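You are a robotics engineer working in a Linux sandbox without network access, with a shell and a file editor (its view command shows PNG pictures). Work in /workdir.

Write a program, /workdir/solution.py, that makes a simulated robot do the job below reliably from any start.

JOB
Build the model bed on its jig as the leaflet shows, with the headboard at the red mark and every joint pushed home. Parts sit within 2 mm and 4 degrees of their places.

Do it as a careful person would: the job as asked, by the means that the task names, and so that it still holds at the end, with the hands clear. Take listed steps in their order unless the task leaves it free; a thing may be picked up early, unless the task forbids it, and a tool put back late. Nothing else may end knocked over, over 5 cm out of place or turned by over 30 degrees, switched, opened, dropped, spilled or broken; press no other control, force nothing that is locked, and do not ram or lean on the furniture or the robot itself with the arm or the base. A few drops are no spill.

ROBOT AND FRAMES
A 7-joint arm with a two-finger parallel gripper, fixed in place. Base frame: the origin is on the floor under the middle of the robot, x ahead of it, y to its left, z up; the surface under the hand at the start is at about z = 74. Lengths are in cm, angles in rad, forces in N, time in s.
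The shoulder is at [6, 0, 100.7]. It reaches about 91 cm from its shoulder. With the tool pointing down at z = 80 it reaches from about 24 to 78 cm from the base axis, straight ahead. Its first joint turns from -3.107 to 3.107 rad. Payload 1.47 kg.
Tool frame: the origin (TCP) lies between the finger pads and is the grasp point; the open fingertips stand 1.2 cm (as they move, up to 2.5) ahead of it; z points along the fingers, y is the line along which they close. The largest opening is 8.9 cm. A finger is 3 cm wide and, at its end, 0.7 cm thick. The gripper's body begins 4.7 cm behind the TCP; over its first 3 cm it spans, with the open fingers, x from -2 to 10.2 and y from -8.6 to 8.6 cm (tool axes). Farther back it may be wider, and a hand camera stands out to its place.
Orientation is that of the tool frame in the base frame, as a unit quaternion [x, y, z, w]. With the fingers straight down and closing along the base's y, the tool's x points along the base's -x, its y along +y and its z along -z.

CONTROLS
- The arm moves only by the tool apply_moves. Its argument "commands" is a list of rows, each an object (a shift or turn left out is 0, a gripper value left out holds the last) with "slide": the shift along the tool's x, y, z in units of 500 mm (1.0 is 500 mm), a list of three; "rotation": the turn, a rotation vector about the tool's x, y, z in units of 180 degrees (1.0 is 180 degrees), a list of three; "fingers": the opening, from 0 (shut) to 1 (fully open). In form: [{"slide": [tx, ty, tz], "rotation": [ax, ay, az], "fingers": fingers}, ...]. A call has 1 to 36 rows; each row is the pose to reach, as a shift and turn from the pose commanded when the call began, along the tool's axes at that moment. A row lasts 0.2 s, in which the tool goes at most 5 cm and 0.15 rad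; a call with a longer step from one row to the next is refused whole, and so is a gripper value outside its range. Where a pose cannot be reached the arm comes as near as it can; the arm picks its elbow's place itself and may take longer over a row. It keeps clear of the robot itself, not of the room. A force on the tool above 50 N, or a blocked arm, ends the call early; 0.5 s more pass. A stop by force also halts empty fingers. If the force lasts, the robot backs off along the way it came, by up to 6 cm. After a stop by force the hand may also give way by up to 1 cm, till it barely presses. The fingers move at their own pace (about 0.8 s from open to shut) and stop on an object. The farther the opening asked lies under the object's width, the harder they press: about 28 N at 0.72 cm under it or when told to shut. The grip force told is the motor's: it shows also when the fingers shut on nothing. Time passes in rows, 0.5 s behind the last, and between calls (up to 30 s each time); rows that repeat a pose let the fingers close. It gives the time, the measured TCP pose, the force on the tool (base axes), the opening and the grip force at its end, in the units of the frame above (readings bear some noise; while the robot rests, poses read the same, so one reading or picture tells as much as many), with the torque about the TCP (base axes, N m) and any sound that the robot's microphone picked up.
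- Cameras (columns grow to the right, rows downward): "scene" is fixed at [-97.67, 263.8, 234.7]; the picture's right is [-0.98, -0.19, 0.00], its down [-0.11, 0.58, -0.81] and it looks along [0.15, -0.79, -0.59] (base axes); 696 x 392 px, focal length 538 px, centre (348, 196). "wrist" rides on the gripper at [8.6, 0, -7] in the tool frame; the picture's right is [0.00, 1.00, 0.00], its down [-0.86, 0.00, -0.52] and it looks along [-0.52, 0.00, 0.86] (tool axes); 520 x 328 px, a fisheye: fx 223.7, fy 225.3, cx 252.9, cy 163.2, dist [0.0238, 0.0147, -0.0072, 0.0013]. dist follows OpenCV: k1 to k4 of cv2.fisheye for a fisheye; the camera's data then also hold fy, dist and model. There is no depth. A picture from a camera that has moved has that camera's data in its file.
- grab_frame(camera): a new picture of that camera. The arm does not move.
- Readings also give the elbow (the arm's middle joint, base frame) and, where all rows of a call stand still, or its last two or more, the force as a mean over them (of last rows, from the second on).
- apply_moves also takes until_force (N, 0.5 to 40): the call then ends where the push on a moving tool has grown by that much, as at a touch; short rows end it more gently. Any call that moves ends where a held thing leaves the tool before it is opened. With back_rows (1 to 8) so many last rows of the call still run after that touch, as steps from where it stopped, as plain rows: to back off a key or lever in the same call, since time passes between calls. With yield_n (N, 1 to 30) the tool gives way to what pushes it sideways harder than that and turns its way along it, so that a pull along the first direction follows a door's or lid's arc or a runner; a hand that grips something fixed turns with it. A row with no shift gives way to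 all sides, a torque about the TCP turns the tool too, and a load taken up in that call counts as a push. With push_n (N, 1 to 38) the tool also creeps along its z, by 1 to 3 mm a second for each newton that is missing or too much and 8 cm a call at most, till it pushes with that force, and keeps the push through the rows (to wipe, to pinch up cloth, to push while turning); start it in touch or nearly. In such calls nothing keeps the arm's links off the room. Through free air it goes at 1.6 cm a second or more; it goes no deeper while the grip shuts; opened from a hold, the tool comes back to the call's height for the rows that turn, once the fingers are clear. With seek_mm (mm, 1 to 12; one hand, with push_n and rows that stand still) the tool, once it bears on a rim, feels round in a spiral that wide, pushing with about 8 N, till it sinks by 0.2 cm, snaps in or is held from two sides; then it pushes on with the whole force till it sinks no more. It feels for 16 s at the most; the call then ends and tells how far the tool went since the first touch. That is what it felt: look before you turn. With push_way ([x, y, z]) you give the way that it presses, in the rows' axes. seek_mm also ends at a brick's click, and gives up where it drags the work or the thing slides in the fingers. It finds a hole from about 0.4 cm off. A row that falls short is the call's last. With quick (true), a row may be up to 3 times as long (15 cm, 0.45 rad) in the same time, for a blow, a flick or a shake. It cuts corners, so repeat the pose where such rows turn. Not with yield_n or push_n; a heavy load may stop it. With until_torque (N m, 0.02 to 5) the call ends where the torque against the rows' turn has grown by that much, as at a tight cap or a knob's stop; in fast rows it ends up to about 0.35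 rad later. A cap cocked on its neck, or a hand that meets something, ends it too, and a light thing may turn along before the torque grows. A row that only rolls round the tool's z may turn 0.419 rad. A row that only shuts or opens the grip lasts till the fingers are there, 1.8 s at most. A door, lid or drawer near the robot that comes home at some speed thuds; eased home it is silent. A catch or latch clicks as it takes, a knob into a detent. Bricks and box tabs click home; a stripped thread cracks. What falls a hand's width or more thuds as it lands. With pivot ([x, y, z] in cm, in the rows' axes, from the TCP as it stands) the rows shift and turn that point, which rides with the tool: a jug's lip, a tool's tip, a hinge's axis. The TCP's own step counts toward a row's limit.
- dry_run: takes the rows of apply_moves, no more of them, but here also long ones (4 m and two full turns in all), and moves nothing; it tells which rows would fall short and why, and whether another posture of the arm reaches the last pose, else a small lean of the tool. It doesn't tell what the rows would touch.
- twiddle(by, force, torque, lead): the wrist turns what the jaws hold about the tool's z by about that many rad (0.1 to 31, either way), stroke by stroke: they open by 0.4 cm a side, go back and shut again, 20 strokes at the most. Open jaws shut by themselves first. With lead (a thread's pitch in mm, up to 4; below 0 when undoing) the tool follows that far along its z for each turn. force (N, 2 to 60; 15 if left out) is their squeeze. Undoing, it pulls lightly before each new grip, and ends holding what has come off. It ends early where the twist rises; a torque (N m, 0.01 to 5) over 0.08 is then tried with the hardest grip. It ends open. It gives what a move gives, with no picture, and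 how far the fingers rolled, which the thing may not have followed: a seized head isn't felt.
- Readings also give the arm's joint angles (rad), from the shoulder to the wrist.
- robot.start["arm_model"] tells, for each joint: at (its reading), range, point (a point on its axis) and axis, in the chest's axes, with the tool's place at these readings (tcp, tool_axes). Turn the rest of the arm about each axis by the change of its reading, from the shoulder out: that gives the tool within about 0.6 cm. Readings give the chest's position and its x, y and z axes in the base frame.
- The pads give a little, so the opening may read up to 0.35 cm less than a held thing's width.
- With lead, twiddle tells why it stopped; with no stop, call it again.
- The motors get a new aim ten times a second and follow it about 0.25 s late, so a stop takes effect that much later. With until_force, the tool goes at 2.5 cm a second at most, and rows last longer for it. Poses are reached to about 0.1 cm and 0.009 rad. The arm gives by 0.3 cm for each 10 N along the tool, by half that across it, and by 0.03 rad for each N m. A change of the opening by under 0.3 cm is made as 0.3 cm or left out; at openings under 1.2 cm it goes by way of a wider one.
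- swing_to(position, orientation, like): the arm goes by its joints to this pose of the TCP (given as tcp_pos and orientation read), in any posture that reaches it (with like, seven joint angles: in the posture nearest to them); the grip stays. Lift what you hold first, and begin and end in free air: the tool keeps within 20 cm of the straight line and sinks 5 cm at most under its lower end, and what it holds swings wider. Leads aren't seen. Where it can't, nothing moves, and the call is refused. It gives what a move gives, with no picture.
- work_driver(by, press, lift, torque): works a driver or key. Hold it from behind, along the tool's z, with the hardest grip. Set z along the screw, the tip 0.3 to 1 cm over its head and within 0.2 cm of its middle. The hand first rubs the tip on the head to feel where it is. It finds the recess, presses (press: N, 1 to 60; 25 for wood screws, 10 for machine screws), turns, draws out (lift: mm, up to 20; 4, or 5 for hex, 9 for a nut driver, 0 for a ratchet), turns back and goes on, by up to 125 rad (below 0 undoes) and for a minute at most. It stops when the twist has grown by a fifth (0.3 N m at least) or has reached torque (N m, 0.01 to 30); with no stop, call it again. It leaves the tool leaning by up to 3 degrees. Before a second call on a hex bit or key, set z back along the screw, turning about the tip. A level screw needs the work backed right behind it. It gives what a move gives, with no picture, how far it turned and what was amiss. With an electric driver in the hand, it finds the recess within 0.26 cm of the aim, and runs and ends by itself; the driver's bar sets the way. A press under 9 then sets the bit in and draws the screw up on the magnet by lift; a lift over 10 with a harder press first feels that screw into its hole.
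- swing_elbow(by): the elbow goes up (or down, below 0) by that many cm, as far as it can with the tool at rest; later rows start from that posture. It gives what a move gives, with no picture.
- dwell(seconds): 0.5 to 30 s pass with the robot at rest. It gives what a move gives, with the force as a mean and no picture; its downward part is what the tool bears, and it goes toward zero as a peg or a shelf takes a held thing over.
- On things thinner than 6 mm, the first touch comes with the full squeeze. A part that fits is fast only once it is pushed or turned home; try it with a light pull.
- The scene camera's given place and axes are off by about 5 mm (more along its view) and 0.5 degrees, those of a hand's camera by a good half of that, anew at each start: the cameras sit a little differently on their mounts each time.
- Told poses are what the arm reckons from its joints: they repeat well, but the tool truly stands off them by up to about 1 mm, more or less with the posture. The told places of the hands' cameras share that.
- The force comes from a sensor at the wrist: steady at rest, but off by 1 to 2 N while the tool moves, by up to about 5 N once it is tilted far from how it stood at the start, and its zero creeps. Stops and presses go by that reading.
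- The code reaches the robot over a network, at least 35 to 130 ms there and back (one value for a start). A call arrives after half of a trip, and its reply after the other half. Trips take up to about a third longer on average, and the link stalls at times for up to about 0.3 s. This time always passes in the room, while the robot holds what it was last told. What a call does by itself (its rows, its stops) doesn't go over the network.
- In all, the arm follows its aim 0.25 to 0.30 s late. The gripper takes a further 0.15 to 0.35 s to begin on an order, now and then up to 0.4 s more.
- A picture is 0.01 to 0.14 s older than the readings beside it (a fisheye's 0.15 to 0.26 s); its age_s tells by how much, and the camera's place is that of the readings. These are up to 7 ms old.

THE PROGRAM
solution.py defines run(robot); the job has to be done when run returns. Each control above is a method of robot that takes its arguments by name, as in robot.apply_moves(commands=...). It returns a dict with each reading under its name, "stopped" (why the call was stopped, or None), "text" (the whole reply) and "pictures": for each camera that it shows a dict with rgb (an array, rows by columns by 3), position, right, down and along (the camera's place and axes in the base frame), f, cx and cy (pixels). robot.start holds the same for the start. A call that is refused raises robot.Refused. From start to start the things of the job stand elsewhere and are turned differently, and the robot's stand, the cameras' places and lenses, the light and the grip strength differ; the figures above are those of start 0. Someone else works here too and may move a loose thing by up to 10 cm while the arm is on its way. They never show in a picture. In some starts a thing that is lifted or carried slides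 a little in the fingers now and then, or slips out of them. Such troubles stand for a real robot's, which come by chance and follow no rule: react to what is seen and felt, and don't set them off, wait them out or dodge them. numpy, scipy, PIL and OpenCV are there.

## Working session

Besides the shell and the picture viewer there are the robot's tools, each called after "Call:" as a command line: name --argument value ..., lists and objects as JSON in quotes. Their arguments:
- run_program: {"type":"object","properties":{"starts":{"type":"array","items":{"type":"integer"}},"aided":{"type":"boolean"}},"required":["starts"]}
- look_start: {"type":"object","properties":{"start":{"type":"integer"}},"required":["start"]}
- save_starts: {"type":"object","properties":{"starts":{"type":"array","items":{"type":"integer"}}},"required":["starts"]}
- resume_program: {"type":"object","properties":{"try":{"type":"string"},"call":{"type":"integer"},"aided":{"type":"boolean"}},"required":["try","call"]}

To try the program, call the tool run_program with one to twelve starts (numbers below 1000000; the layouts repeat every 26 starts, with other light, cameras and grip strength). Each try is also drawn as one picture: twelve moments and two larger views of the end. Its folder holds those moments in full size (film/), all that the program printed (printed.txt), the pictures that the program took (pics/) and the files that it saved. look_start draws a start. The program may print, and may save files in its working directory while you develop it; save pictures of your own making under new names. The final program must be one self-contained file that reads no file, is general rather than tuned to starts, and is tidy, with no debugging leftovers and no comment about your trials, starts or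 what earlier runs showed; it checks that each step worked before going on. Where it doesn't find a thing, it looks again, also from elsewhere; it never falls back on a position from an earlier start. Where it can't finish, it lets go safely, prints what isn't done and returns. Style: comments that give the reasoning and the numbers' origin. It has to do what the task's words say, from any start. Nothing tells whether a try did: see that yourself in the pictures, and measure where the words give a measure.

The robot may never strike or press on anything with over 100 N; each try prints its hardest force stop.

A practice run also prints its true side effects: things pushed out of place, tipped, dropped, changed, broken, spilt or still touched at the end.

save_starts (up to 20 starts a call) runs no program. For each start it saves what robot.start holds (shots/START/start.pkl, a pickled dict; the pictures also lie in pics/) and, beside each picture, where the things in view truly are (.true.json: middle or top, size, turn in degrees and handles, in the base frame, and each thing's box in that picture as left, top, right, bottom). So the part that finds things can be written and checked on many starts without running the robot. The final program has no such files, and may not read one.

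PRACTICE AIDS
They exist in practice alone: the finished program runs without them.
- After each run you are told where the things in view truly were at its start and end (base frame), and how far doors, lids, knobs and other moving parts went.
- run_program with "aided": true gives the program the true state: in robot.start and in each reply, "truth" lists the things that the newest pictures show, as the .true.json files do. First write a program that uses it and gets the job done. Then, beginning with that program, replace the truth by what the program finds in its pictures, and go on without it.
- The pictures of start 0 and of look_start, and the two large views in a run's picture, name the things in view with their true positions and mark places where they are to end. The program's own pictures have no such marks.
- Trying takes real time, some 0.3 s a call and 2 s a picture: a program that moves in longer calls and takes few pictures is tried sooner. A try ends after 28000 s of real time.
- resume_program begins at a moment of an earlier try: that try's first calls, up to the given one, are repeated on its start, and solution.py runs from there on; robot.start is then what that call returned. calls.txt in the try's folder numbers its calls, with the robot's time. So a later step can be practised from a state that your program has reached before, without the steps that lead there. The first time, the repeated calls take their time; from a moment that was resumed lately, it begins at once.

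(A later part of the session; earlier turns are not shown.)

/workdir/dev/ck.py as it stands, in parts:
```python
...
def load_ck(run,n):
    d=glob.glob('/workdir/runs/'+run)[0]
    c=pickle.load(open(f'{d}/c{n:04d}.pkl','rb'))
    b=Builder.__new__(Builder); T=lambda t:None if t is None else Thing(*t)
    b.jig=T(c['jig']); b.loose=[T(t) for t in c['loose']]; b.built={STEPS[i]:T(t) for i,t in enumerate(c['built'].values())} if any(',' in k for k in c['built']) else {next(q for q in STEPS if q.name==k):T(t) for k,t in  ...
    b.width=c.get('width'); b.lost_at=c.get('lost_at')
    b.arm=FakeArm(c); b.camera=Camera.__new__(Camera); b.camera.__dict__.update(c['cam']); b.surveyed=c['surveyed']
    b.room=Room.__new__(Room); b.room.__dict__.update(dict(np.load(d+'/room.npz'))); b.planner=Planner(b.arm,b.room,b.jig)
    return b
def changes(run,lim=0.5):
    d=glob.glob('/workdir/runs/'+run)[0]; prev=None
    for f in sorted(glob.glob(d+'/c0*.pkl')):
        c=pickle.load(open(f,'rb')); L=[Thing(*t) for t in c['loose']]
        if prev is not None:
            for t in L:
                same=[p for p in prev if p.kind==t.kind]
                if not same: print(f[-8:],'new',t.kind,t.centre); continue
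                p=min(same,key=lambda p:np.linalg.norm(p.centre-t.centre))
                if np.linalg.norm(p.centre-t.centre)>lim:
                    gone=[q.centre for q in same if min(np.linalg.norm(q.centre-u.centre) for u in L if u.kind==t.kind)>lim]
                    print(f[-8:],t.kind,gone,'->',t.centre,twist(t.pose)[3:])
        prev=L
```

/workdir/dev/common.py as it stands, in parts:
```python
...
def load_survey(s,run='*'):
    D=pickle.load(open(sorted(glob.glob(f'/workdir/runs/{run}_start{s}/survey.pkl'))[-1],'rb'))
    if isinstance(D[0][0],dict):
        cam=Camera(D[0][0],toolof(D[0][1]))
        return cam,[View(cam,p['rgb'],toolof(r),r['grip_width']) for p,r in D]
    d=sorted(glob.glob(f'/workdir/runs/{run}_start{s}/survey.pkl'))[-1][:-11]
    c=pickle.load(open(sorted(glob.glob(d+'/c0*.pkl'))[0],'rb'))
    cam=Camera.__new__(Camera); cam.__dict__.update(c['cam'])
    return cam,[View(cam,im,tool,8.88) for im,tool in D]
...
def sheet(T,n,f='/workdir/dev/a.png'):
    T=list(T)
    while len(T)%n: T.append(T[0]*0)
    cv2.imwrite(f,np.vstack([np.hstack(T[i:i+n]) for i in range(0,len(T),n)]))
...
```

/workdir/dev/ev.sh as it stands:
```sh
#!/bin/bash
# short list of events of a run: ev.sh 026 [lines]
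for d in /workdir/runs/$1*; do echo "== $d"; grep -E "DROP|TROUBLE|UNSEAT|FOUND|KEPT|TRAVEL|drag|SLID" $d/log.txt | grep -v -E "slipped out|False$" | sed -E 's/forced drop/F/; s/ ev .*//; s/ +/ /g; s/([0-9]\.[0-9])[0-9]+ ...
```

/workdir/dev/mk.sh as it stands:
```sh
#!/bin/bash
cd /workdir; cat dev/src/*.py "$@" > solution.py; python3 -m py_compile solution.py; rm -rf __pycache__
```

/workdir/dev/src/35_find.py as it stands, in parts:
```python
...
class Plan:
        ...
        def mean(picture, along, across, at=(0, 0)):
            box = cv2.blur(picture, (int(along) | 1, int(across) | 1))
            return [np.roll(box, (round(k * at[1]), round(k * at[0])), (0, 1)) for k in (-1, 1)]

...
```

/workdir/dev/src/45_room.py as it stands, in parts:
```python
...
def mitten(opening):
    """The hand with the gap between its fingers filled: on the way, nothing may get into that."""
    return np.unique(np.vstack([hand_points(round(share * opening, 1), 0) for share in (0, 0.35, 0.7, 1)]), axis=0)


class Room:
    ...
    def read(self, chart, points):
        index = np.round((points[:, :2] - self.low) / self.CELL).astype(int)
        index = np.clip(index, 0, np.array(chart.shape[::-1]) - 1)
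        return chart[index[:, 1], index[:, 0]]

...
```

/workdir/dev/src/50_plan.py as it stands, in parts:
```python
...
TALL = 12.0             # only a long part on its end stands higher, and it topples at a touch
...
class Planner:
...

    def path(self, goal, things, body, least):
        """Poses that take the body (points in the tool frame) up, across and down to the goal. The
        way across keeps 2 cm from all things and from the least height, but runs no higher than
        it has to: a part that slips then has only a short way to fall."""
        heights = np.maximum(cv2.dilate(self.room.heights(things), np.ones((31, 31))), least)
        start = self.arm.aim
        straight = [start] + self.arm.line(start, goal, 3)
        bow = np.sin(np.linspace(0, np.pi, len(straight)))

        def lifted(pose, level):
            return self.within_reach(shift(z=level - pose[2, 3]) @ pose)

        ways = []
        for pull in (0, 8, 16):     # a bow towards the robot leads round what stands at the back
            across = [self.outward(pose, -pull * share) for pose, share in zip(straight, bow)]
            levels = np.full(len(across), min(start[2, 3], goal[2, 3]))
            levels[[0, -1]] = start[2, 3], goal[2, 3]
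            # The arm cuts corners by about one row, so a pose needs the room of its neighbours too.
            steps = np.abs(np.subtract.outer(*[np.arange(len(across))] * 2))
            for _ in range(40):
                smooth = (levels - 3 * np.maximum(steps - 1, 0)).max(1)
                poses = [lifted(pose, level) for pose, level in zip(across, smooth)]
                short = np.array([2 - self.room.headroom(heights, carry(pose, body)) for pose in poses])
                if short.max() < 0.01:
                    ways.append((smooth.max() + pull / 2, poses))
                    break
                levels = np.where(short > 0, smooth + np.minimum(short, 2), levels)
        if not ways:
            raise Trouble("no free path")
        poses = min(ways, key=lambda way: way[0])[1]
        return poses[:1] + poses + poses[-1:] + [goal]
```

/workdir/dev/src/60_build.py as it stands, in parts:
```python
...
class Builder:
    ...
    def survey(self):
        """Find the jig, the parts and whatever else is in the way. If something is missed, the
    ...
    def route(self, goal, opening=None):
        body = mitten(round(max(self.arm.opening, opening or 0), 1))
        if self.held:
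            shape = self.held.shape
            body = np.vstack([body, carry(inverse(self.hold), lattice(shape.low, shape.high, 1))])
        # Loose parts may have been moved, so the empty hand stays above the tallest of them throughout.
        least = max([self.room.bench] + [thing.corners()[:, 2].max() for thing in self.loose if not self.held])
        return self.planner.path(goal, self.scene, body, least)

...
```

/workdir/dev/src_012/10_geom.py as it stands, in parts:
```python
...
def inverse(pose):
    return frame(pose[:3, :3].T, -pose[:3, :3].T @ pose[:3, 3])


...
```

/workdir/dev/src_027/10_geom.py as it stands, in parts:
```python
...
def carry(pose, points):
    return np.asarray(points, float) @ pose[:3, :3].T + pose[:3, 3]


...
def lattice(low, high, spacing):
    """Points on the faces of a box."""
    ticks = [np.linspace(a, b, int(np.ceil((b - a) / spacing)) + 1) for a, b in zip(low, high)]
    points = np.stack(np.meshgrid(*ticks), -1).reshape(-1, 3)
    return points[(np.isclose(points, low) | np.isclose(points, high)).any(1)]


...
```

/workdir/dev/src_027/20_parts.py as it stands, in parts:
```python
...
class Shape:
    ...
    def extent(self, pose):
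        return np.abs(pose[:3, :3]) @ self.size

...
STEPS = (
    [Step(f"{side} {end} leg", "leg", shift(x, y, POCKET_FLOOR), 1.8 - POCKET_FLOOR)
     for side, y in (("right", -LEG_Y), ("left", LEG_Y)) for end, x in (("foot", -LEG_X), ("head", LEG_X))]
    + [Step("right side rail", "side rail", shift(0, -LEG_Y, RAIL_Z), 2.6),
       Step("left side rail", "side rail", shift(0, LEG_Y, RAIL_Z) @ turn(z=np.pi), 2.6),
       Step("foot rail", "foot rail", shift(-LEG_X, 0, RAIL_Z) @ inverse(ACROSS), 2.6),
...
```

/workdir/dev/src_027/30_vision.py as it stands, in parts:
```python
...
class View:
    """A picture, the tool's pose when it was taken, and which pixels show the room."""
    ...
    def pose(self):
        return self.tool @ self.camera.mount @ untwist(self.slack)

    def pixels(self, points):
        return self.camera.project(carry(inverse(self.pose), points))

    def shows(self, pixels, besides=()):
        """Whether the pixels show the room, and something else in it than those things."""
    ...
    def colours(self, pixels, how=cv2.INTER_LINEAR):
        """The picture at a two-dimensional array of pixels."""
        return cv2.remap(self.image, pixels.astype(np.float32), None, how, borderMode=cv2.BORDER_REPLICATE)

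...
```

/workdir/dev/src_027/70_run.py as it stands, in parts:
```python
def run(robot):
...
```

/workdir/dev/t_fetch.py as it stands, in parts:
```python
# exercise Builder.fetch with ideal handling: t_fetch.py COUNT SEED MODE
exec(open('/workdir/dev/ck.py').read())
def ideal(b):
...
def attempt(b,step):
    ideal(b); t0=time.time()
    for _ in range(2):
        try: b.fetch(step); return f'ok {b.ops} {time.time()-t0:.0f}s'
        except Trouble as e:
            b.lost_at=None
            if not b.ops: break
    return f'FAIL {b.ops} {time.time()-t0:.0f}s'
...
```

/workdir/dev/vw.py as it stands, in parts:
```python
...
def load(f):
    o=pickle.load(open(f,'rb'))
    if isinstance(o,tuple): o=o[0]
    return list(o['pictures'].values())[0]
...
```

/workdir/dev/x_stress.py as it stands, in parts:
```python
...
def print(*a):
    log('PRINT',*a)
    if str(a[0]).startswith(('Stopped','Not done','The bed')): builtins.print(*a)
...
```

```bash
cd /workdir; python3 - <<'E'
def sub(f,a,b):
    p='dev/src/'+f; s=open(p).read(); assert s.count(a)==1,(f,a,s.count(a)); open(p,'w').write(s.replace(a,b))
sub('50_plan.py','''    def path(self, goal, things, body, least):
        """Poses that take the body (points in the tool frame) up, across and down to the goal. The
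        way across keeps 2 cm from all things and from the least height, but runs no higher than
        it has to: a part that slips then has only a short way to fall."""
        heights = np.maximum(cv2.dilate(self.room.heights(things), np.ones((31, 31))), least)
''','''    def path(self, goal, things, body, least, margin):
        """Poses that take the body (points in the tool frame) up, across and down to the goal. The
        way across keeps the margin from all things and from the least height, but runs no higher
        than it has to: a part that slips then has only a short way to fall."""
        heights = np.maximum(cv2.dilate(self.room.heights(things), np.ones((15 * margin | 1,) * 2)), least)
''')
sub('50_plan.py','short = np.array([2 - self','short = np.array([margin - self')
sub('60_build.py','''        body = mitten(round(max(self.arm.opening, opening or 0), 1))
        if self.held:
            shape = self.held.shape
            body = np.vstack([body, carry(inverse(self.hold), lattice(shape.low, shape.high, 1))])
''','''        body, margin = mitten(round(max(self.arm.opening, opening or 0), 1)), 2
        if self.held:
            shape = self.held.shape
            body = np.vstack([body, carry(inverse(self.hold), lattice(shape.low, shape.high, 1))])
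            # The far end of a part that is turned up or down moves 3 cm in a row.
            if max(shape.extent(tool @ inverse(self.hold))[2] for tool in (self.arm.aim, goal)) > TALL:
                margin = 5
''')
sub('60_build.py','self.planner.path(goal, self.scene, body, least)','self.planner.path(goal, self.scene, body, least, margin)')
# old checkpoints: rebuild `used`
p='dev/ck.py'; s=open(p).read()
s=s.replace("b.planner=Planner(b.arm,b.room,b.jig)\n","""b.planner=Planner(b.arm,b.room,b.jig)
    ys,xs=np.nonzero(b.room.used)
    if int(run[:3])<28: b.room.used[max(0,ys.min()-15):ys.max()+15,xs.min()-15:xs.max()+15]=True
""")
open(p,'w').write(s)
E
sync
cat > /tmp/a.py <<'E'
exec(open('/workdir/dev/t_fetch.py').read().split("if __name__")[0])
b=load_ck('027_start1',713); print(attempt(b,STEPS[5]))
E
python3 /tmp/a.py; (timeout 500 python3 dev/t_fetch.py 30 5 any > dev/o1.txt 2>&1 &) ; timeout 500 python3 dev/t_sim.py 0 1 2 3 4 5 6 7 8 9 2>&1 | cut -c1-330; cat dev/o1.txt | cut -c1-200
```

```text
ok ['side 0.00>0.00@38,-10', 'side 0.75>0.82@48,-7', 'side 0.82>0.75@37,-10', 'side 0.00'] 9s
0 20 12s j3 1.0 j6 0.1 foot rail 2.6 tilt0.15 play0.9 j6 0.6@46,14 | slat 3.8 tilt0.60 play0.5 j6 0.9@52,-4 |   SWING [63.834 25.095 89.656] [ 52.761 -22.276  84.052] [ 0.787  0.675 -0.536  1.385  0.354  1.175  0.213] | post 3.9 tilt0.60 play1.6 j6 1.2@56,-10 | post 5.8 tilt0.00 play1.6 j6 1.0@58,-14 | post 3.6 tilt0.75 play1.6 
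1 20 9s j3 1.5 j6 -0.3 slat 4.0 tilt0.75 play0.9 j6 0.7@55,-10 | post 3.7 tilt0.75 play1.6 j6 1.4@49,-10 |   SWING [ 50.869 -10.423  88.952] [ 48.824 -10.423  91.491] [ 0.344  0.945 -0.851  1.213  0.308  2.001 -0.512] | post 5.8 tilt0.00 play1.6 j6 1.0@53,-14 | post 3.6 tilt0.75 play1.6 j6 0.5@49,-10
2 20 7s j3 1.9 j6 -0.1 slat 3.6 tilt0.60 play0.9 j6 0.8@44,32 |   SWING [43.92  27.056 84.11 ] [43.92  32.459 83.699] [-1.035  0.906  1.398  2.445 -0.765  0.44  -0.685] | post 3.6 tilt0.75 play1.6 j6 1.3@48,-10 | post 3.6 tilt0.75 play1.6 j6 0.5@48,-10 | cap 2.7 tilt0.45 play1.6 j6 0.7
3 20 10s j3 1.9 j6 -0.3   SWING [55.298 29.04  86.879] [41.74  24.306 84.104] [ 0.097  0.49   0.51   1.742 -0.279  0.981  0.713] | slat 3.9 tilt0.75 play1.6 j6 0.7@56,-10 |   SWING [63.8   25.141 89.719] [ 44.366 -21.2    84.113] [ 0.659  0.636 -0.347  1.39   0.224  1.154  0.283] | post 3.9 tilt0.60 play1.6 j6 1.0@56,-10 | post 
4 20 10s j3 2.6 j6 -0.0 drag slat [-4.593 -1.976  0.   ] | slat 4.0 tilt0.75 play0.9 j6 1.0@46,-5 |   SWING [42.888 -2.599 84.201] [45.78  -5.491 83.699] [ 2.182  0.468 -2.093  2.837 -1.234  0.185  2.111] | post 3.7 tilt0.60 play1.6 j6 1.0@46,-5 | post 5.8 tilt0.00 play1.6 j6 1.1@60,-2 | post 3.6 tilt0.75 play1.6 j6 0.4@46,-5
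5 20 8s j3 0.9 j6 0.2 side rail 2.7 tilt0.15 play1.6 j6 0.6 | slat 3.2 tilt0.45 play1.6 j6 0.8@69,-20 | drag slat [-6.938  3.983  0.   ] | post 4.0 tilt0.60 play1.6 j6 1.6@55,-14 | post 3.8 tilt0.60 play1.6 j6 0.2@55,-14 | cap 2.7 tilt0.45 play1.6 j6 0.7
6 20 11s j3 0.6 j6 -0.0 drag slat [-11.776  -2.31    0.   ] | slat 3.1 tilt0.30 play1.6 j6 1.1@46,1 | post 3.7 tilt0.60 play1.6 j6 1.2@46,-5 | post 6.1 tilt0.00 play1.6 j6 0.9@42,-9 | post 3.7 tilt0.60 play1.6 j6 1.1@46,-5 | cap 2.8 tilt0.45 play1.6 j6 0.9
7 20 7s j3 0.8 j6 0.1 drag slat [-7.847 -1.556  0.   ] | post 3.7 tilt0.60 play1.6 j6 1.4@56,-15 |   SWING [ 48.878 -27.925  77.292] [ 53.997 -13.723  84.498] [-0.287  0.793 -0.621  1.651  0.873  1.417  0.427] |   SWING [69.186 24.062 95.589] [48.266 47.174 84.289] [ 0.181  0.853  0.392  0.862 -0.292  1.47   0.476] | post 3.8 ti
8 20 6s j3 1.0 j6 0.1 slat 3.6 tilt0.30 play0.5 j6 0.7@56,-20 | post 3.6 tilt0.90 play1.6 j6 0.6@48,30 | post 3.7 tilt0.60 play1.6 j6 1.7@54,-26
9 20 5s j3 0.9 j6 -0.0 post 3.6 tilt0.75 play1.6 j6 0.6@43,24 |   SWING [64.329 13.93  95.828] [ 44.942 -33.377  84.235] [ 0.748  0.545 -0.691  1.451  0.353  1.272  0.024] | post 3.7 tilt0.60 play1.6 j6 1.4@49,-26 |   SWING [ 46.723 -25.563  88.998] [ 48.826 -25.563  91.491] [-1.542 -0.054  0.823  2.536  1.865  0.633 -2.356]
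020_start12 plank 1 jig [20.  1.  1.] r 66 [0. 1. 0.] ok ['cher 0.90>0.67@51,-16', 'cher 0.82>0.75@46,38', 'cher 0.15'] 12s
020_start6 right foot leg jig [8. 0. 5.] r 57 [0. 0. 1.] ok ['leg 0.00'] 0s
020_start13 head rail jig [13.  4.  3.] r 55 [ 0.  0. -1.] ok ['head 0.82>0.75@43,-9', 'head 0.97>0.60@41,23', 'head 0.00'] 8s
020_start6 slat 3 jig [-25. -11.   0.] r 59 [0. 0. 1.] ok ['slat 0.15'] 0s
021_start3 right side rail jig [ 3. -3.  2.] r 64 [ 0. -1.  0.] ok ['side 0.75>0.82@51,-10', 'side 0.67>0.90@48,14', 'side 0.00'] 9s
021_start17 head rail jig [19.  2.  1.] r 63 [0. 0. 1.] ok ['head 0.00'] 0s
020_start6 left post jig [27. 17.  1.] r 58 [1. 0. 0.] ok ['post 0.75>0.82@42,-5', 'post 0.00'] 0s
021_start15 slat 4 jig [-28.  -2.   1.] r 54 [0. 0. 1.] ok ['slat 0.00'] 0s
020_start7 slat 4 jig [-24.   7.   1.] r 52 [0. 1. 0.] ok ['slat 0.60>0.97@47,-10', 'slat 0.67>0.90@50,-9', 'slat 0.00'] 30s
021_start3 right foot leg jig [-14.  -5.   5.] r 63 [0. 0. 1.] ok ['leg 0.00'] 0s
021_start15 slat 1 jig [-30.  -7.   0.] r 59 [0. 0. 1.] ok ['slat 0.00'] 0s
020_start9 right side rail jig [-2.  5.  2.] r 48 [ 0. -1.  0.] ok ['side 0.82>0.75@46,28', 'side 0.52>1.05@41,24', 'side 0.00'] 4s
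020_start14 foot rail jig [-19.   5.   1.] r 48 [0. 0. 1.] ok ['foot 0.00'] 0s
021_start18 right side rail jig [ 3. -1.  2.] r 57 [0. 1. 0.] ok ['side 0.75>0.82@48,-11', 'side 0.67>0.90@37,41', 'side 0.00'] 5s
020_start7 right post jig [30. 10.  3.] r 64 [1. 0. 0.] ok ['post 0.00>0.00@50,-12', 'post 0.60>0.97@52,-15', 'post 0.00'] 2s
020_start7 slat 5 jig [37. -2.  2.] r 77 [0. 0. 1.] ok ['slat 0.30'] 0s
020_start14 slat 1 jig [-26.   4.   0.] r 50 [0. 0. 1.] ok ['slat 0.00'] 0s
021_start3 slat 1 jig [-21.  -4.   0.] r 62 [0. 0. 1.] ok ['slat 0.00'] 0s
021_start18 right side rail jig [-5.  8.  2.] r 46 [ 0. -1.  0.] ok ['side 0.82>0.75@48,-11', 'side 0.67>0.90@41,11', 'side 0.00'] 5s
020_start6 left post jig [7. 4. 8.] r 53 [0. 1. 0.] ok ['post 0.75>0.82@42,-5', 'post 0.00'] 0s
021_start18 right head leg jig [13. 20.  3.] r 45 [0. 0. 1.] ok ['leg 0.00'] 0s
021_start18 right head leg jig [11. -5.  3.] r 64 [-1.  0.  0.] ok ['leg 0.00>0.00@41,40', 'leg 0.90>0.67@41,27', 'leg 0.00'] 2s
021_start16 left head leg jig [6. 9. 5.] r 53 [ 0.  0. -1.] ok ['leg 0.67>0.90@48,34', 'leg 0.60>0.97@46,-10', 'leg 0.00'] 5s
```

```bash
cd /workdir; pkill -f t_fetch; dev/mk.sh dev/dbg.py; rm -rf dev/src_028; cp -r dev/src dev/src_028; sync
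```

```text
(no output)
```

Call:
run_program --starts '[27,31,44,41,43,36]'

```text
start 27: the program ran to its end; ended at 702 s after 414 calls; force stops 0; side effects: none; picture: runs/028_start27/film.png
truly, at the start (base frame, cm): model leg middle [40.3, 42.3, 76.8], turned 160.0 degrees; model leg middle [36.4, 56.6, 76.8], turned -178.0 degrees; model leg middle [37.5, -3.2, 76.8], turned 68.0 degrees; model leg middle [36.3, -15.1, 76.8], turned 165.0 degrees; long side rail middle [38.5, 17.5, 75.3], turned 92.0 degrees; long side rail middle [43.8, 19.6, 75.3], turned -86.0 degrees; foot rail middle [56.1, -0.8, 75.3], turned -6.0 degrees; notched head rail middle [70.1, 36.6, 75.3], turned -4.0 degrees; centre beam middle [57.5, -5.2, 74.7], turned -1.0 degrees; model slat middle [62.8, -10.0, 74.5], turned 3.0 degrees; model slat middle [59.3, -15.1, 74.5], turned -4.0 degrees; model slat middle [56.4, -22.6, 74.5], turned -1.0 degrees; model slat middle [57.9, -27.6, 74.5], turned -180.0 degrees; model slat middle [66.0, 60.5, 74.5], turned 4.0 degrees; forked post middle [42.8, 52.6, 75.0], turned -8.0 degrees; forked post middle [44.0, -17.2, 75.0], turned -10.0 degrees
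truly, at the end (base frame, cm): model leg middle [50.3, 6.1, 77.8], turned 90.0 degrees; model leg middle [50.3, 29.0, 77.8], turned 90.0 degrees; model leg middle [67.3, 29.0, 77.8], turned 90.0 degrees; model leg middle [67.3, 6.0, 77.8], turned 180.0 degrees; long side rail middle [67.3, 17.5, 79.3], turned 90.0 degrees; long side rail middle [50.3, 17.5, 79.3], turned -90.0 degrees; foot rail middle [58.8, 6.0, 79.3], turned 0.0 degrees; notched head rail middle [58.9, 29.0, 79.3], turned -180.0 degrees; centre beam middle [58.9, 17.6, 79.3], turned 90.0 degrees; model slat middle [58.8, 13.7, 80.5], turned 0.0 degrees; model slat middle [58.8, 9.9, 80.5], turned 0.0 degrees; model slat middle [58.8, 17.5, 80.5], turned 0.0 degrees; model slat middle [58.8, 21.3, 80.5], turned 180.0 degrees; model slat middle [58.9, 25.1, 80.5], turned 0.0 degrees; forked post middle [53.4, 29.1, 83.8], turned -90.0 degrees; forked post middle [64.4, 29.1, 83.8], turned -90.0 degrees
cap: a part slipped out of the fingers
The bed is built.

start 31: the program ran to its end; ended at 732 s after 424 calls; force stops 0; side effects: none; picture: runs/028_start31/film.png
truly, at the start (base frame, cm): model leg middle [52.3, 29.1, 76.8], turned -99.0 degrees; model leg middle [46.3, 36.9, 76.8], turned 98.0 degrees; model leg middle [52.6, -16.1, 76.8], turned -115.0 degrees; model leg middle [46.1, -10.0, 76.8], turned 45.0 degrees; long side rail middle [46.5, 10.2, 75.3], turned -90.0 degrees; long side rail middle [53.6, 5.8, 75.3], turned -92.0 degrees; foot rail middle [70.1, -9.9, 75.3], turned 2.0 degrees; notched head rail middle [68.0, 26.2, 75.3], turned -179.0 degrees; centre beam middle [68.6, -14.7, 74.7], turned 4.0 degrees; model slat middle [75.9, -20.0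, 74.5], turned 5.0 degrees; model slat middle [67.9, -24.2, 74.5], turned 2.0 degrees; model slat middle [79.3, -32.6, 74.5], turned -90.0 degrees; model slat middle [64.1, -35.0, 74.5], turned 2.0 degrees; model slat middle [71.8, 51.1, 74.5], turned 9.0 degrees; forked post middle [50.0, 47.0, 75.0], turned -3.0 degrees; forked post middle [52.3, -25.3, 75.0], turned 34.0 degrees
truly, at the end (base frame, cm): model leg middle [60.3, 19.0, 77.8], turned -90.0 degrees; model leg middle [60.3, -3.9, 77.8], turned 90.0 degrees; model leg middle [77.3, -3.9, 77.8], turned -90.0 degrees; model leg middle [77.3, 19.1, 77.8], turned 90.0 degrees; long side rail middle [77.4, 7.6, 79.3], turned 90.0 degrees; long side rail middle [60.3, 7.6, 79.3], turned -90.0 degrees; foot rail middle [68.8, -4.0, 79.3], turned 0.0 degrees; notched head rail middle [68.9, 19.1, 79.3], turned -180.0 degrees; centre beam middle [68.8, 7.5, 79.3], turned 90.0 degrees; model slat middle [68.8, 7.6, 80.5], turned 0.0 degrees; model slat middle [68.9, 0.0, 80.5], turned 0.0 degrees; model slat middle [68.9, 15.2, 80.5], turned 0.0 degrees; model slat middle [68.9, 3.8, 80.5], turned 0.0 degrees; model slat middle [68.9, 11.4, 80.5], turned 0.0 degrees; forked post middle [74.4, 19.1, 83.8], turned -90.0 degrees; forked post middle [63.4, 19.1, 83.8], turned 90.0 degrees
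The bed is built.

start 44: the program ran to its end; ended at 695 s after 411 calls; force stops 0; side effects: none; picture: runs/028_start44/film.png
truly, at the start (base frame, cm): model leg middle [42.4, 32.7, 76.8], turned -178.0 degrees; model leg middle [35.8, 46.7, 76.8], turned -27.0 degrees; model leg middle [35.7, -8.5, 76.8], turned 100.0 degrees; model leg middle [37.6, -18.3, 76.8], turned -175.0 degrees; long side rail middle [36.0, 17.0, 75.3], turned 90.0 degrees; long side rail middle [42.8, 10.2, 75.3], turned -96.0 degrees; foot rail middle [60.6, -1.2, 75.3], turned 4.0 degrees; notched head rail middle [60.9, 35.2, 75.3], turned 180.0 degrees; centre beam middle [59.8, -5.7, 74.7], turned 4.0 degrees; model slat middle [62.6, -11.2, 74.5], turned 2.0 degrees; model slat middle [59.2, -15.8, 74.5], turned -3.0 degrees; model slat middle [60.4, -19.4, 74.5], turned 0.0 degrees; model slat middle [59.5, -23.2, 74.5], turned -179.0 degrees; model slat middle [61.0, 60.0, 74.5], turned -174.0 degrees; forked post middle [43.5, 49.7, 75.0], turned 7.0 degrees; forked post middle [45.1, -14.9, 75.0], turned 30.0 degrees
truly, at the end (base frame, cm): model leg middle [50.3, 29.0, 77.8], turned -180.0 degrees; model leg middle [67.3, 6.0, 77.8], turned -90.0 degrees; model leg middle [67.3, 29.0, 77.8], turned 90.0 degrees; model leg middle [50.3, 6.0, 77.8], turned -180.0 degrees; long side rail middle [67.4, 17.5, 79.3], turned 90.0 degrees; long side rail middle [50.4, 17.5, 79.3], turned -90.0 degrees; foot rail middle [58.9, 6.0, 79.3], turned 0.0 degrees; notched head rail middle [58.9, 29.0, 79.3], turned -180.0 degrees; centre beam middle [58.8, 17.5, 79.3], turned 90.0 degrees; model slat middle [58.9, 9.9, 80.5], turned 0.0 degrees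; model slat middle [58.9, 17.5, 80.5], turned 0.0 degrees; model slat middle [58.9, 21.3, 80.5], turned 0.0 degrees; model slat middle [58.9, 13.7, 80.5], turned 180.0 degrees; model slat middle [58.8, 25.1, 80.5], turned -180.0 degrees; forked post middle [64.4, 29.1, 83.8], turned -90.0 degrees; forked post middle [53.4, 29.0, 83.8], turned 90.0 degrees
slat 3: the grip missed
slat 5: the part has slid in the fingers
The bed is built.

start 41: the program ran to its end; ended at 743 s after 419 calls; force stops 0; side effects: none; picture: runs/028_start41/film.png
truly, at the start (base frame, cm): model leg middle [45.7, 32.3, 76.8], turned 45.0 degrees; model leg middle [38.7, 33.4, 76.8], turned -128.0 degrees; model leg middle [32.9, -26.3, 76.8], turned -21.0 degrees; model leg middle [34.6, -14.7, 76.8], turned -82.0 degrees; long side rail middle [34.7, 4.4, 75.3], turned 90.0 degrees; long side rail middle [38.3, 5.9, 75.3], turned -91.0 degrees; foot rail middle [54.6, -11.1, 75.3], turned 0.0 degrees; notched head rail middle [52.4, 27.2, 75.3], turned 178.0 degrees; centre beam middle [54.2, -15.4, 74.7], turned 0.0 degrees; model slat middle [61.0, -21.5, 74.5], turned 0.0 degrees; model slat middle [56.1, -25.9, 74.5], turned 0.0 degrees; model slat middle [60.3, -30.0, 74.5], turned 4.0 degrees; model slat middle [58.5, -35.3, 74.5], turned 9.0 degrees; model slat middle [54.5, 50.9, 74.5], turned -2.0 degrees; forked post middle [38.7, 47.3, 75.0], turned -8.0 degrees; forked post middle [40.1, -29.1, 75.0], turned 16.0 degrees
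truly, at the end (base frame, cm): model leg middle [62.3, 19.1, 77.8], turned 90.0 degrees; model leg middle [62.3, -3.9, 77.8], turned -180.0 degrees; model leg middle [45.3, -4.0, 77.8], turned 0.0 degrees; model leg middle [45.3, 19.0, 77.8], turned -90.0 degrees; long side rail middle [62.3, 7.6, 79.3], turned 90.0 degrees; long side rail middle [45.3, 7.5, 79.3], turned -90.0 degrees; foot rail middle [53.8, -4.0, 79.3], turned 0.0 degrees; notched head rail middle [53.8, 19.1, 79.3], turned -180.0 degrees; centre beam middle [53.8, 7.6, 79.3], turned 90.0 degrees; model slat middle [53.8, 0.0, 80.5], turned 0.0 degrees; model slat middle [53.7, 3.8, 80.5], turned 0.0 degrees; model slat middle [53.8, 7.5, 80.5], turned 0.0 degrees; model slat middle [53.8, 11.3, 80.5], turned 0.0 degrees; model slat middle [53.7, 15.2, 80.5], turned 0.0 degrees; forked post middle [48.3, 19.1, 83.8], turned -90.0 degrees; forked post middle [59.3, 19.1, 83.8], turned 90.0 degrees
The bed is built.

start 43: the program ran to its end; ended at 722 s after 414 calls; force stops 0; side effects: none; picture: runs/028_start43/film.png
truly, at the start (base frame, cm): model leg middle [41.2, 36.5, 76.8], turned -57.0 degrees; model leg middle [36.9, 44.5, 76.8], turned -97.0 degrees; model leg middle [46.6, -2.2, 76.8], turned 6.0 degrees; model leg middle [42.3, -9.1, 76.8], turned -156.0 degrees; long side rail middle [37.1, 9.9, 75.3], turned 85.0 degrees; long side rail middle [43.9, 18.4, 75.3], turned -85.0 degrees; foot rail middle [47.2, -24.9, 75.3], turned 88.0 degrees; notched head rail middle [58.1, 37.3, 75.3], turned -180.0 degrees; centre beam middle [64.9, -3.3, 74.7], turned 0.0 degrees; model slat middle [60.8, -10.3, 74.5], turned -7.0 degrees; model slat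 middle [60.7, -15.3, 74.5], turned -2.0 degrees; model slat middle [60.9, -19.0, 74.5], turned -1.0 degrees; model slat middle [70.3, -23.2, 74.5], turned 3.0 degrees; model slat middle [56.4, 60.2, 74.5], turned 3.0 degrees; forked post middle [39.1, 56.3, 75.0], turned 25.0 degrees; forked post middle [39.2, -19.5, 75.0], turned -16.0 degrees
truly, at the end (base frame, cm): model leg middle [67.3, 29.0, 77.8], turned -90.0 degrees; model leg middle [50.3, 6.0, 77.8], turned 180.0 degrees; model leg middle [67.3, 6.0, 77.8], turned 0.0 degrees; model leg middle [50.3, 29.0, 77.8], turned -180.0 degrees; long side rail middle [67.3, 17.5, 79.3], turned 90.0 degrees; long side rail middle [50.3, 17.6, 79.3], turned -90.0 degrees; foot rail middle [58.9, 6.0, 79.3], turned 0.0 degrees; notched head rail middle [58.9, 29.0, 79.3], turned 180.0 degrees; centre beam middle [58.9, 17.6, 79.3], turned 90.0 degrees; model slat middle [58.9, 9.9, 80.5], turned 0.0 degrees; model slat middle [58.8, 13.7, 80.5], turned 0.0 degrees; model slat middle [58.9, 17.5, 80.5], turned 0.0 degrees; model slat middle [58.8, 21.3, 80.5], turned 0.0 degrees; model slat middle [58.9, 25.1, 80.5], turned 0.0 degrees; forked post middle [64.4, 29.0, 83.8], turned -90.0 degrees; forked post middle [53.4, 29.1, 83.8], turned -90.0 degrees
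plank 1: a part slipped out of the fingers
The bed is built.

start 36: the program ran to its end; ended at 670 s after 394 calls; force stops 0; side effects: none; picture: runs/028_start36/film.png
truly, at the start (base frame, cm): model leg middle [36.7, 44.6, 76.8], turned 121.0 degrees; model leg middle [32.9, 60.0, 76.8], turned -117.0 degrees; model leg middle [30.6, -6.1, 76.8], turned 98.0 degrees; model leg middle [30.5, -11.3, 76.8], turned -99.0 degrees; long side rail middle [33.1, 17.1, 75.3], turned 93.0 degrees; long side rail middle [40.0, 11.8, 75.3], turned -90.0 degrees; foot rail middle [61.2, -1.9, 75.3], turned -3.0 degrees; notched head rail middle [48.2, 36.0, 75.3], turned 179.0 degrees; centre beam middle [46.2, -6.2, 74.7], turned 0.0 degrees; model slat middle [57.4, -10.8, 74.5], turned -5.0 degrees; model slat middle [56.6, -15.5, 74.5], turned -2.0 degrees; model slat middle [55.4, -19.4, 74.5], turned 0.0 degrees; model slat middle [50.4, -27.7, 74.5], turned 42.0 degrees; model slat middle [54.8, 60.0, 74.5], turned 0.0 degrees; forked post middle [41.0, 56.4, 75.0], turned 3.0 degrees; forked post middle [37.5, -14.6, 75.0], turned 4.0 degrees
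truly, at the end (base frame, cm): model leg middle [62.3, 29.0, 77.8], turned 90.0 degrees; model leg middle [62.3, 6.0, 77.8], turned 180.0 degrees; model leg middle [45.3, 6.1, 77.8], turned 180.0 degrees; model leg middle [45.3, 29.1, 77.8], turned -90.0 degrees; long side rail middle [62.3, 17.5, 79.3], turned 90.0 degrees; long side rail middle [45.3, 17.6, 79.3], turned -90.0 degrees; foot rail middle [53.8, 6.0, 79.3], turned 0.0 degrees; notched head rail middle [53.9, 29.1, 79.3], turned 180.0 degrees; centre beam middle [53.9, 17.6, 79.3], turned 90.0 degrees; model slat middle [53.9, 10.0, 80.5], turned 0.0 degrees; model slat middle [53.8, 13.8, 80.5], turned 0.0 degrees; model slat middle [53.8, 21.3, 80.5], turned 0.0 degrees; model slat middle [53.9, 17.6, 80.5], turned 0.0 degrees; model slat middle [53.9, 25.2, 80.5], turned 0.0 degrees; forked post middle [48.4, 29.1, 83.8], turned -90.0 degrees; forked post middle [59.4, 29.0, 83.8], turned 90.0 degrees
left side rail: the grip missed
The bed is built.
```

```bash
cd /workdir; sync; dev/ev.sh 028; ls runs/028_start27/film | head -20; ls runs/028_start27 | grep -v pkl
```

```text
== /workdir/runs/028_start27
 DROP cap stopped in row 5: the held thing left the tool; the commanded pose is now the measured one 0.0 [58.7
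 FOUND flat cap 73.8 True [59.4 53.8 74.5] [-0.0 -0.0 1. ]
== /workdir/runs/028_start31
 drag slat [-6.9 3.9 0. ] stopped in row 6: th [ 0.0 -0.0 0.1]
 FOUND flat slat 73.9 True [ 75.6 -30.2 74.4] [ 0.0 -0.1 0.9]
 SLID
== /workdir/runs/028_start36
 TROUBLE the grip missed
== /workdir/runs/028_start41
 drag dark plank [-4.8 1.2 0. ] stopped in row 5: th [-0.0 0.0 0.1]
== /workdir/runs/028_start43
 SLID
 DROP cherry plank stopped in row 13: the held thing left the tool; the commanded pose is now the measured one
 FOUND in space cherry plank [58.8 28.9 82.7] [ 0.0 0.0 -1. ]
== /workdir/runs/028_start44
 TROUBLE the grip missed
 FOUND flat slat 73.8 False [ 54.2 -26.6 74.3 ] [-0. 0. 1.]
 SLID
 TROUBLE the part has slid in the fingers
00_0s.png
01_27s.png
02_79s.png
03_113s.png
04_146s.png
05_187s.png
06_235s.png
07_292s.png
08_365s.png
09_482s.png
10_597s.png
11_702s.png
calls.txt
film
film.png
log.txt
pics
printed.txt
room.npz
solution.py
```

View /workdir/runs/028_start27/film.png

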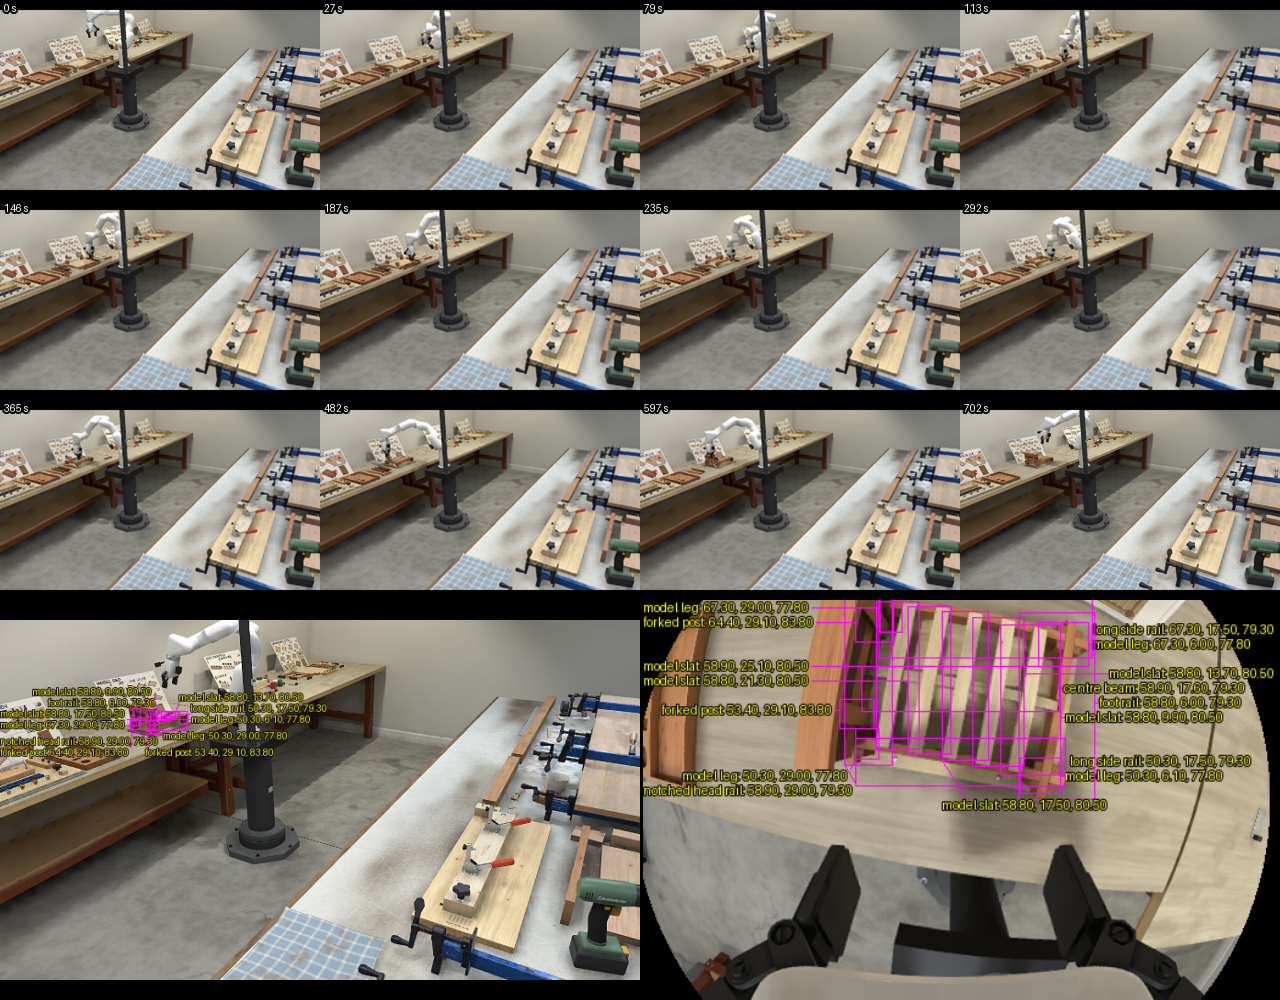

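```bash
cd /workdir; ls runs/028_start27/pics | head -4; ls runs/028_start27/pics | tail -4; cat > dev/t_leaf.py <<'E'
exec(open('/workdir/dev/ck.py').read())
seen=set(); I=[]
for d in sorted(glob.glob('/workdir/runs/02[0-8]*'))[::-1]:
    s=int(d.split('start')[1])
    if s%26 in seen or not os.path.exists(d+'/survey.pkl'): continue
    fs=sorted(glob.glob(d+'/c0*.pkl'))
    if not fs: continue
    seen.add(s%26)
    b=load_ck(os.path.basename(d),int(fs[0][-8:-4])); V=[View(b.camera,im,t,8.88) for im,t in pickle.load(open(d+'/survey.pkl','rb'))]
    j=b.jig.centre; o=np.array([j[0]+13.8,j[1]+9.5,b.room.bench])
    u,w=np.meshgrid(np.linspace(20,-20,390),np.linspace(28,0,270))
    P=o+u[...,None]*np.array([0,1,0])+w[...,None]*np.array([np.cos(1.03),0,np.sin(1.03)])
    v=max(V,key=lambda v:v.shows(v.pixels(P[::10,::10])).mean()**3/np.linalg.norm(v.pose[:3,3]-P[135,195]))
    im=v.colours(v.pixels(P),cv2.INTER_CUBIC)[...,::-1].clip(0,255).astype(np.uint8).copy(); cv2.putText(im,str(s%26),(5,20),0,.7,(0,0,255),2); I.append(im)
sheet(I,4)
E
python3 dev/t_leaf.py
```

```text
000_scene.json
000_scene.png
000_wrist.json
000_wrist.png
455_wrist.json
455_wrist.png
457_wrist.json
457_wrist.png
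```

View /workdir/dev/a.png

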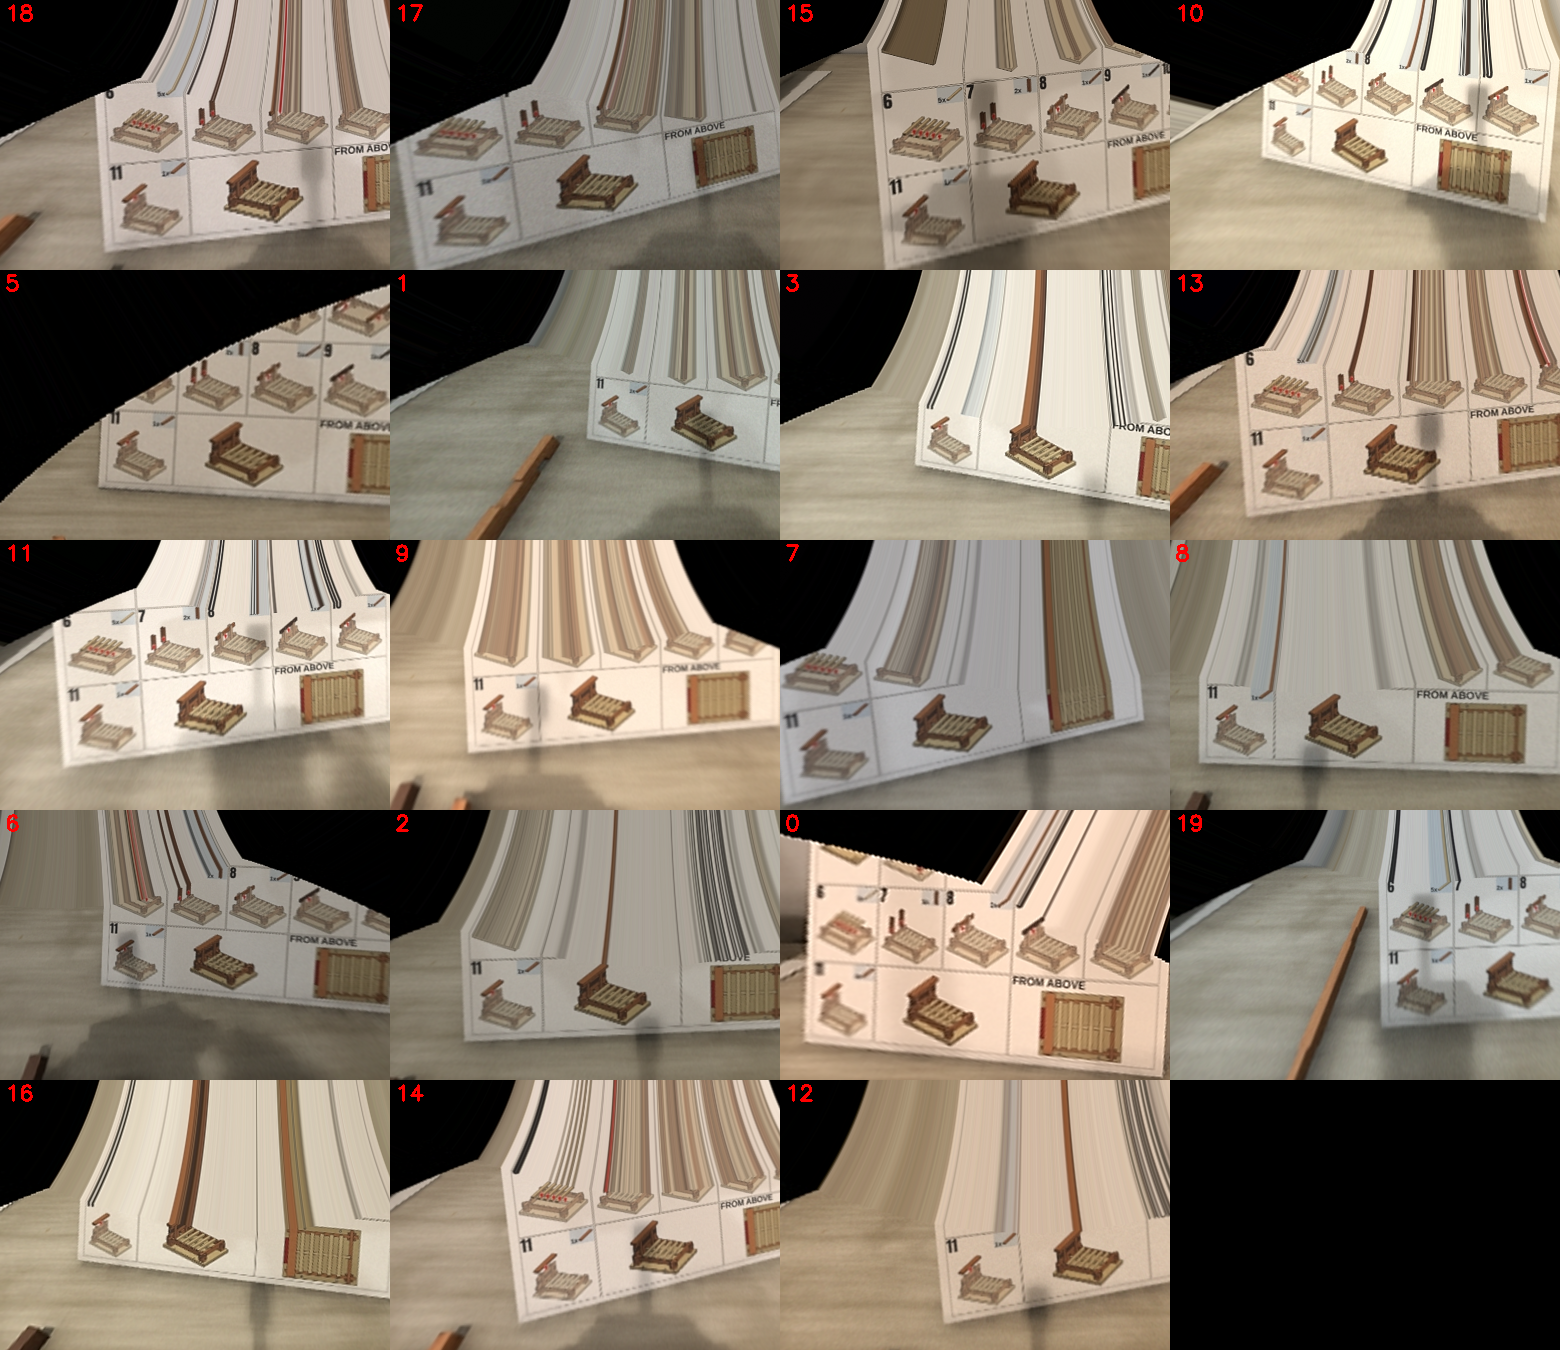

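```bash
cd /workdir; python3 - <<'E'
import glob
for f in sorted(glob.glob('dev/src/*.py')):
    for i,l in enumerate(open(f).read().split('\n')):
        if len(l)>120 and not l.endswith('#D'): print(f[8:],i+1,len(l),l)
E
python3 -m pyflakes --version; python3 -m pycodestyle --version; python3 -m pylint --version 2>&1 | head -1
```

```text
30_vision.py 113 122         score = np.where((peak >= steps[:, :-2]) & (peak > steps[:, 2:]), peak * np.exp(-0.5 * (offsets / reach) ** 2), 0)
30_vision.py 119 128         offset = offsets[best[1]] + np.clip(0.25 * (before - after) / np.minimum(before - 2 * middle + after, -1e-9), -0.5, 0.5)
35_find.py 116 130             edge, axis = (view.pixels(points + Shape.SPACING * way) - view.pixels(points) for way in (tangents, thing.lengthwise))
45_room.py 19 126     return np.vstack(fingers + [lattice(np.subtract(low, margin), np.add(high, margin), 0.7) for low, high in body] + [wrist])
45_room.py 46 123         for patch in self._patches((redness + yellowness < -0.085) & (lightness > -0.15) & (x > jig.centre[0] + 8), 3, 25):
60_build.py 281 123             self.arm.move(self.planner.within_reach(shift(z=LOOK_HEIGHT) @ self.arm.aim), step=2, opening=self.width + 0.7)
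60_build.py 470 126             things = [thing for thing in things if thing.centre[2] - np.ptp(thing.corners()[:, 2]) / 2 > self.room.bench + 0.5
python3.13: No module named pylint
python3.13: No module named pyflakes
python3.13: No module named pycodestyle
```

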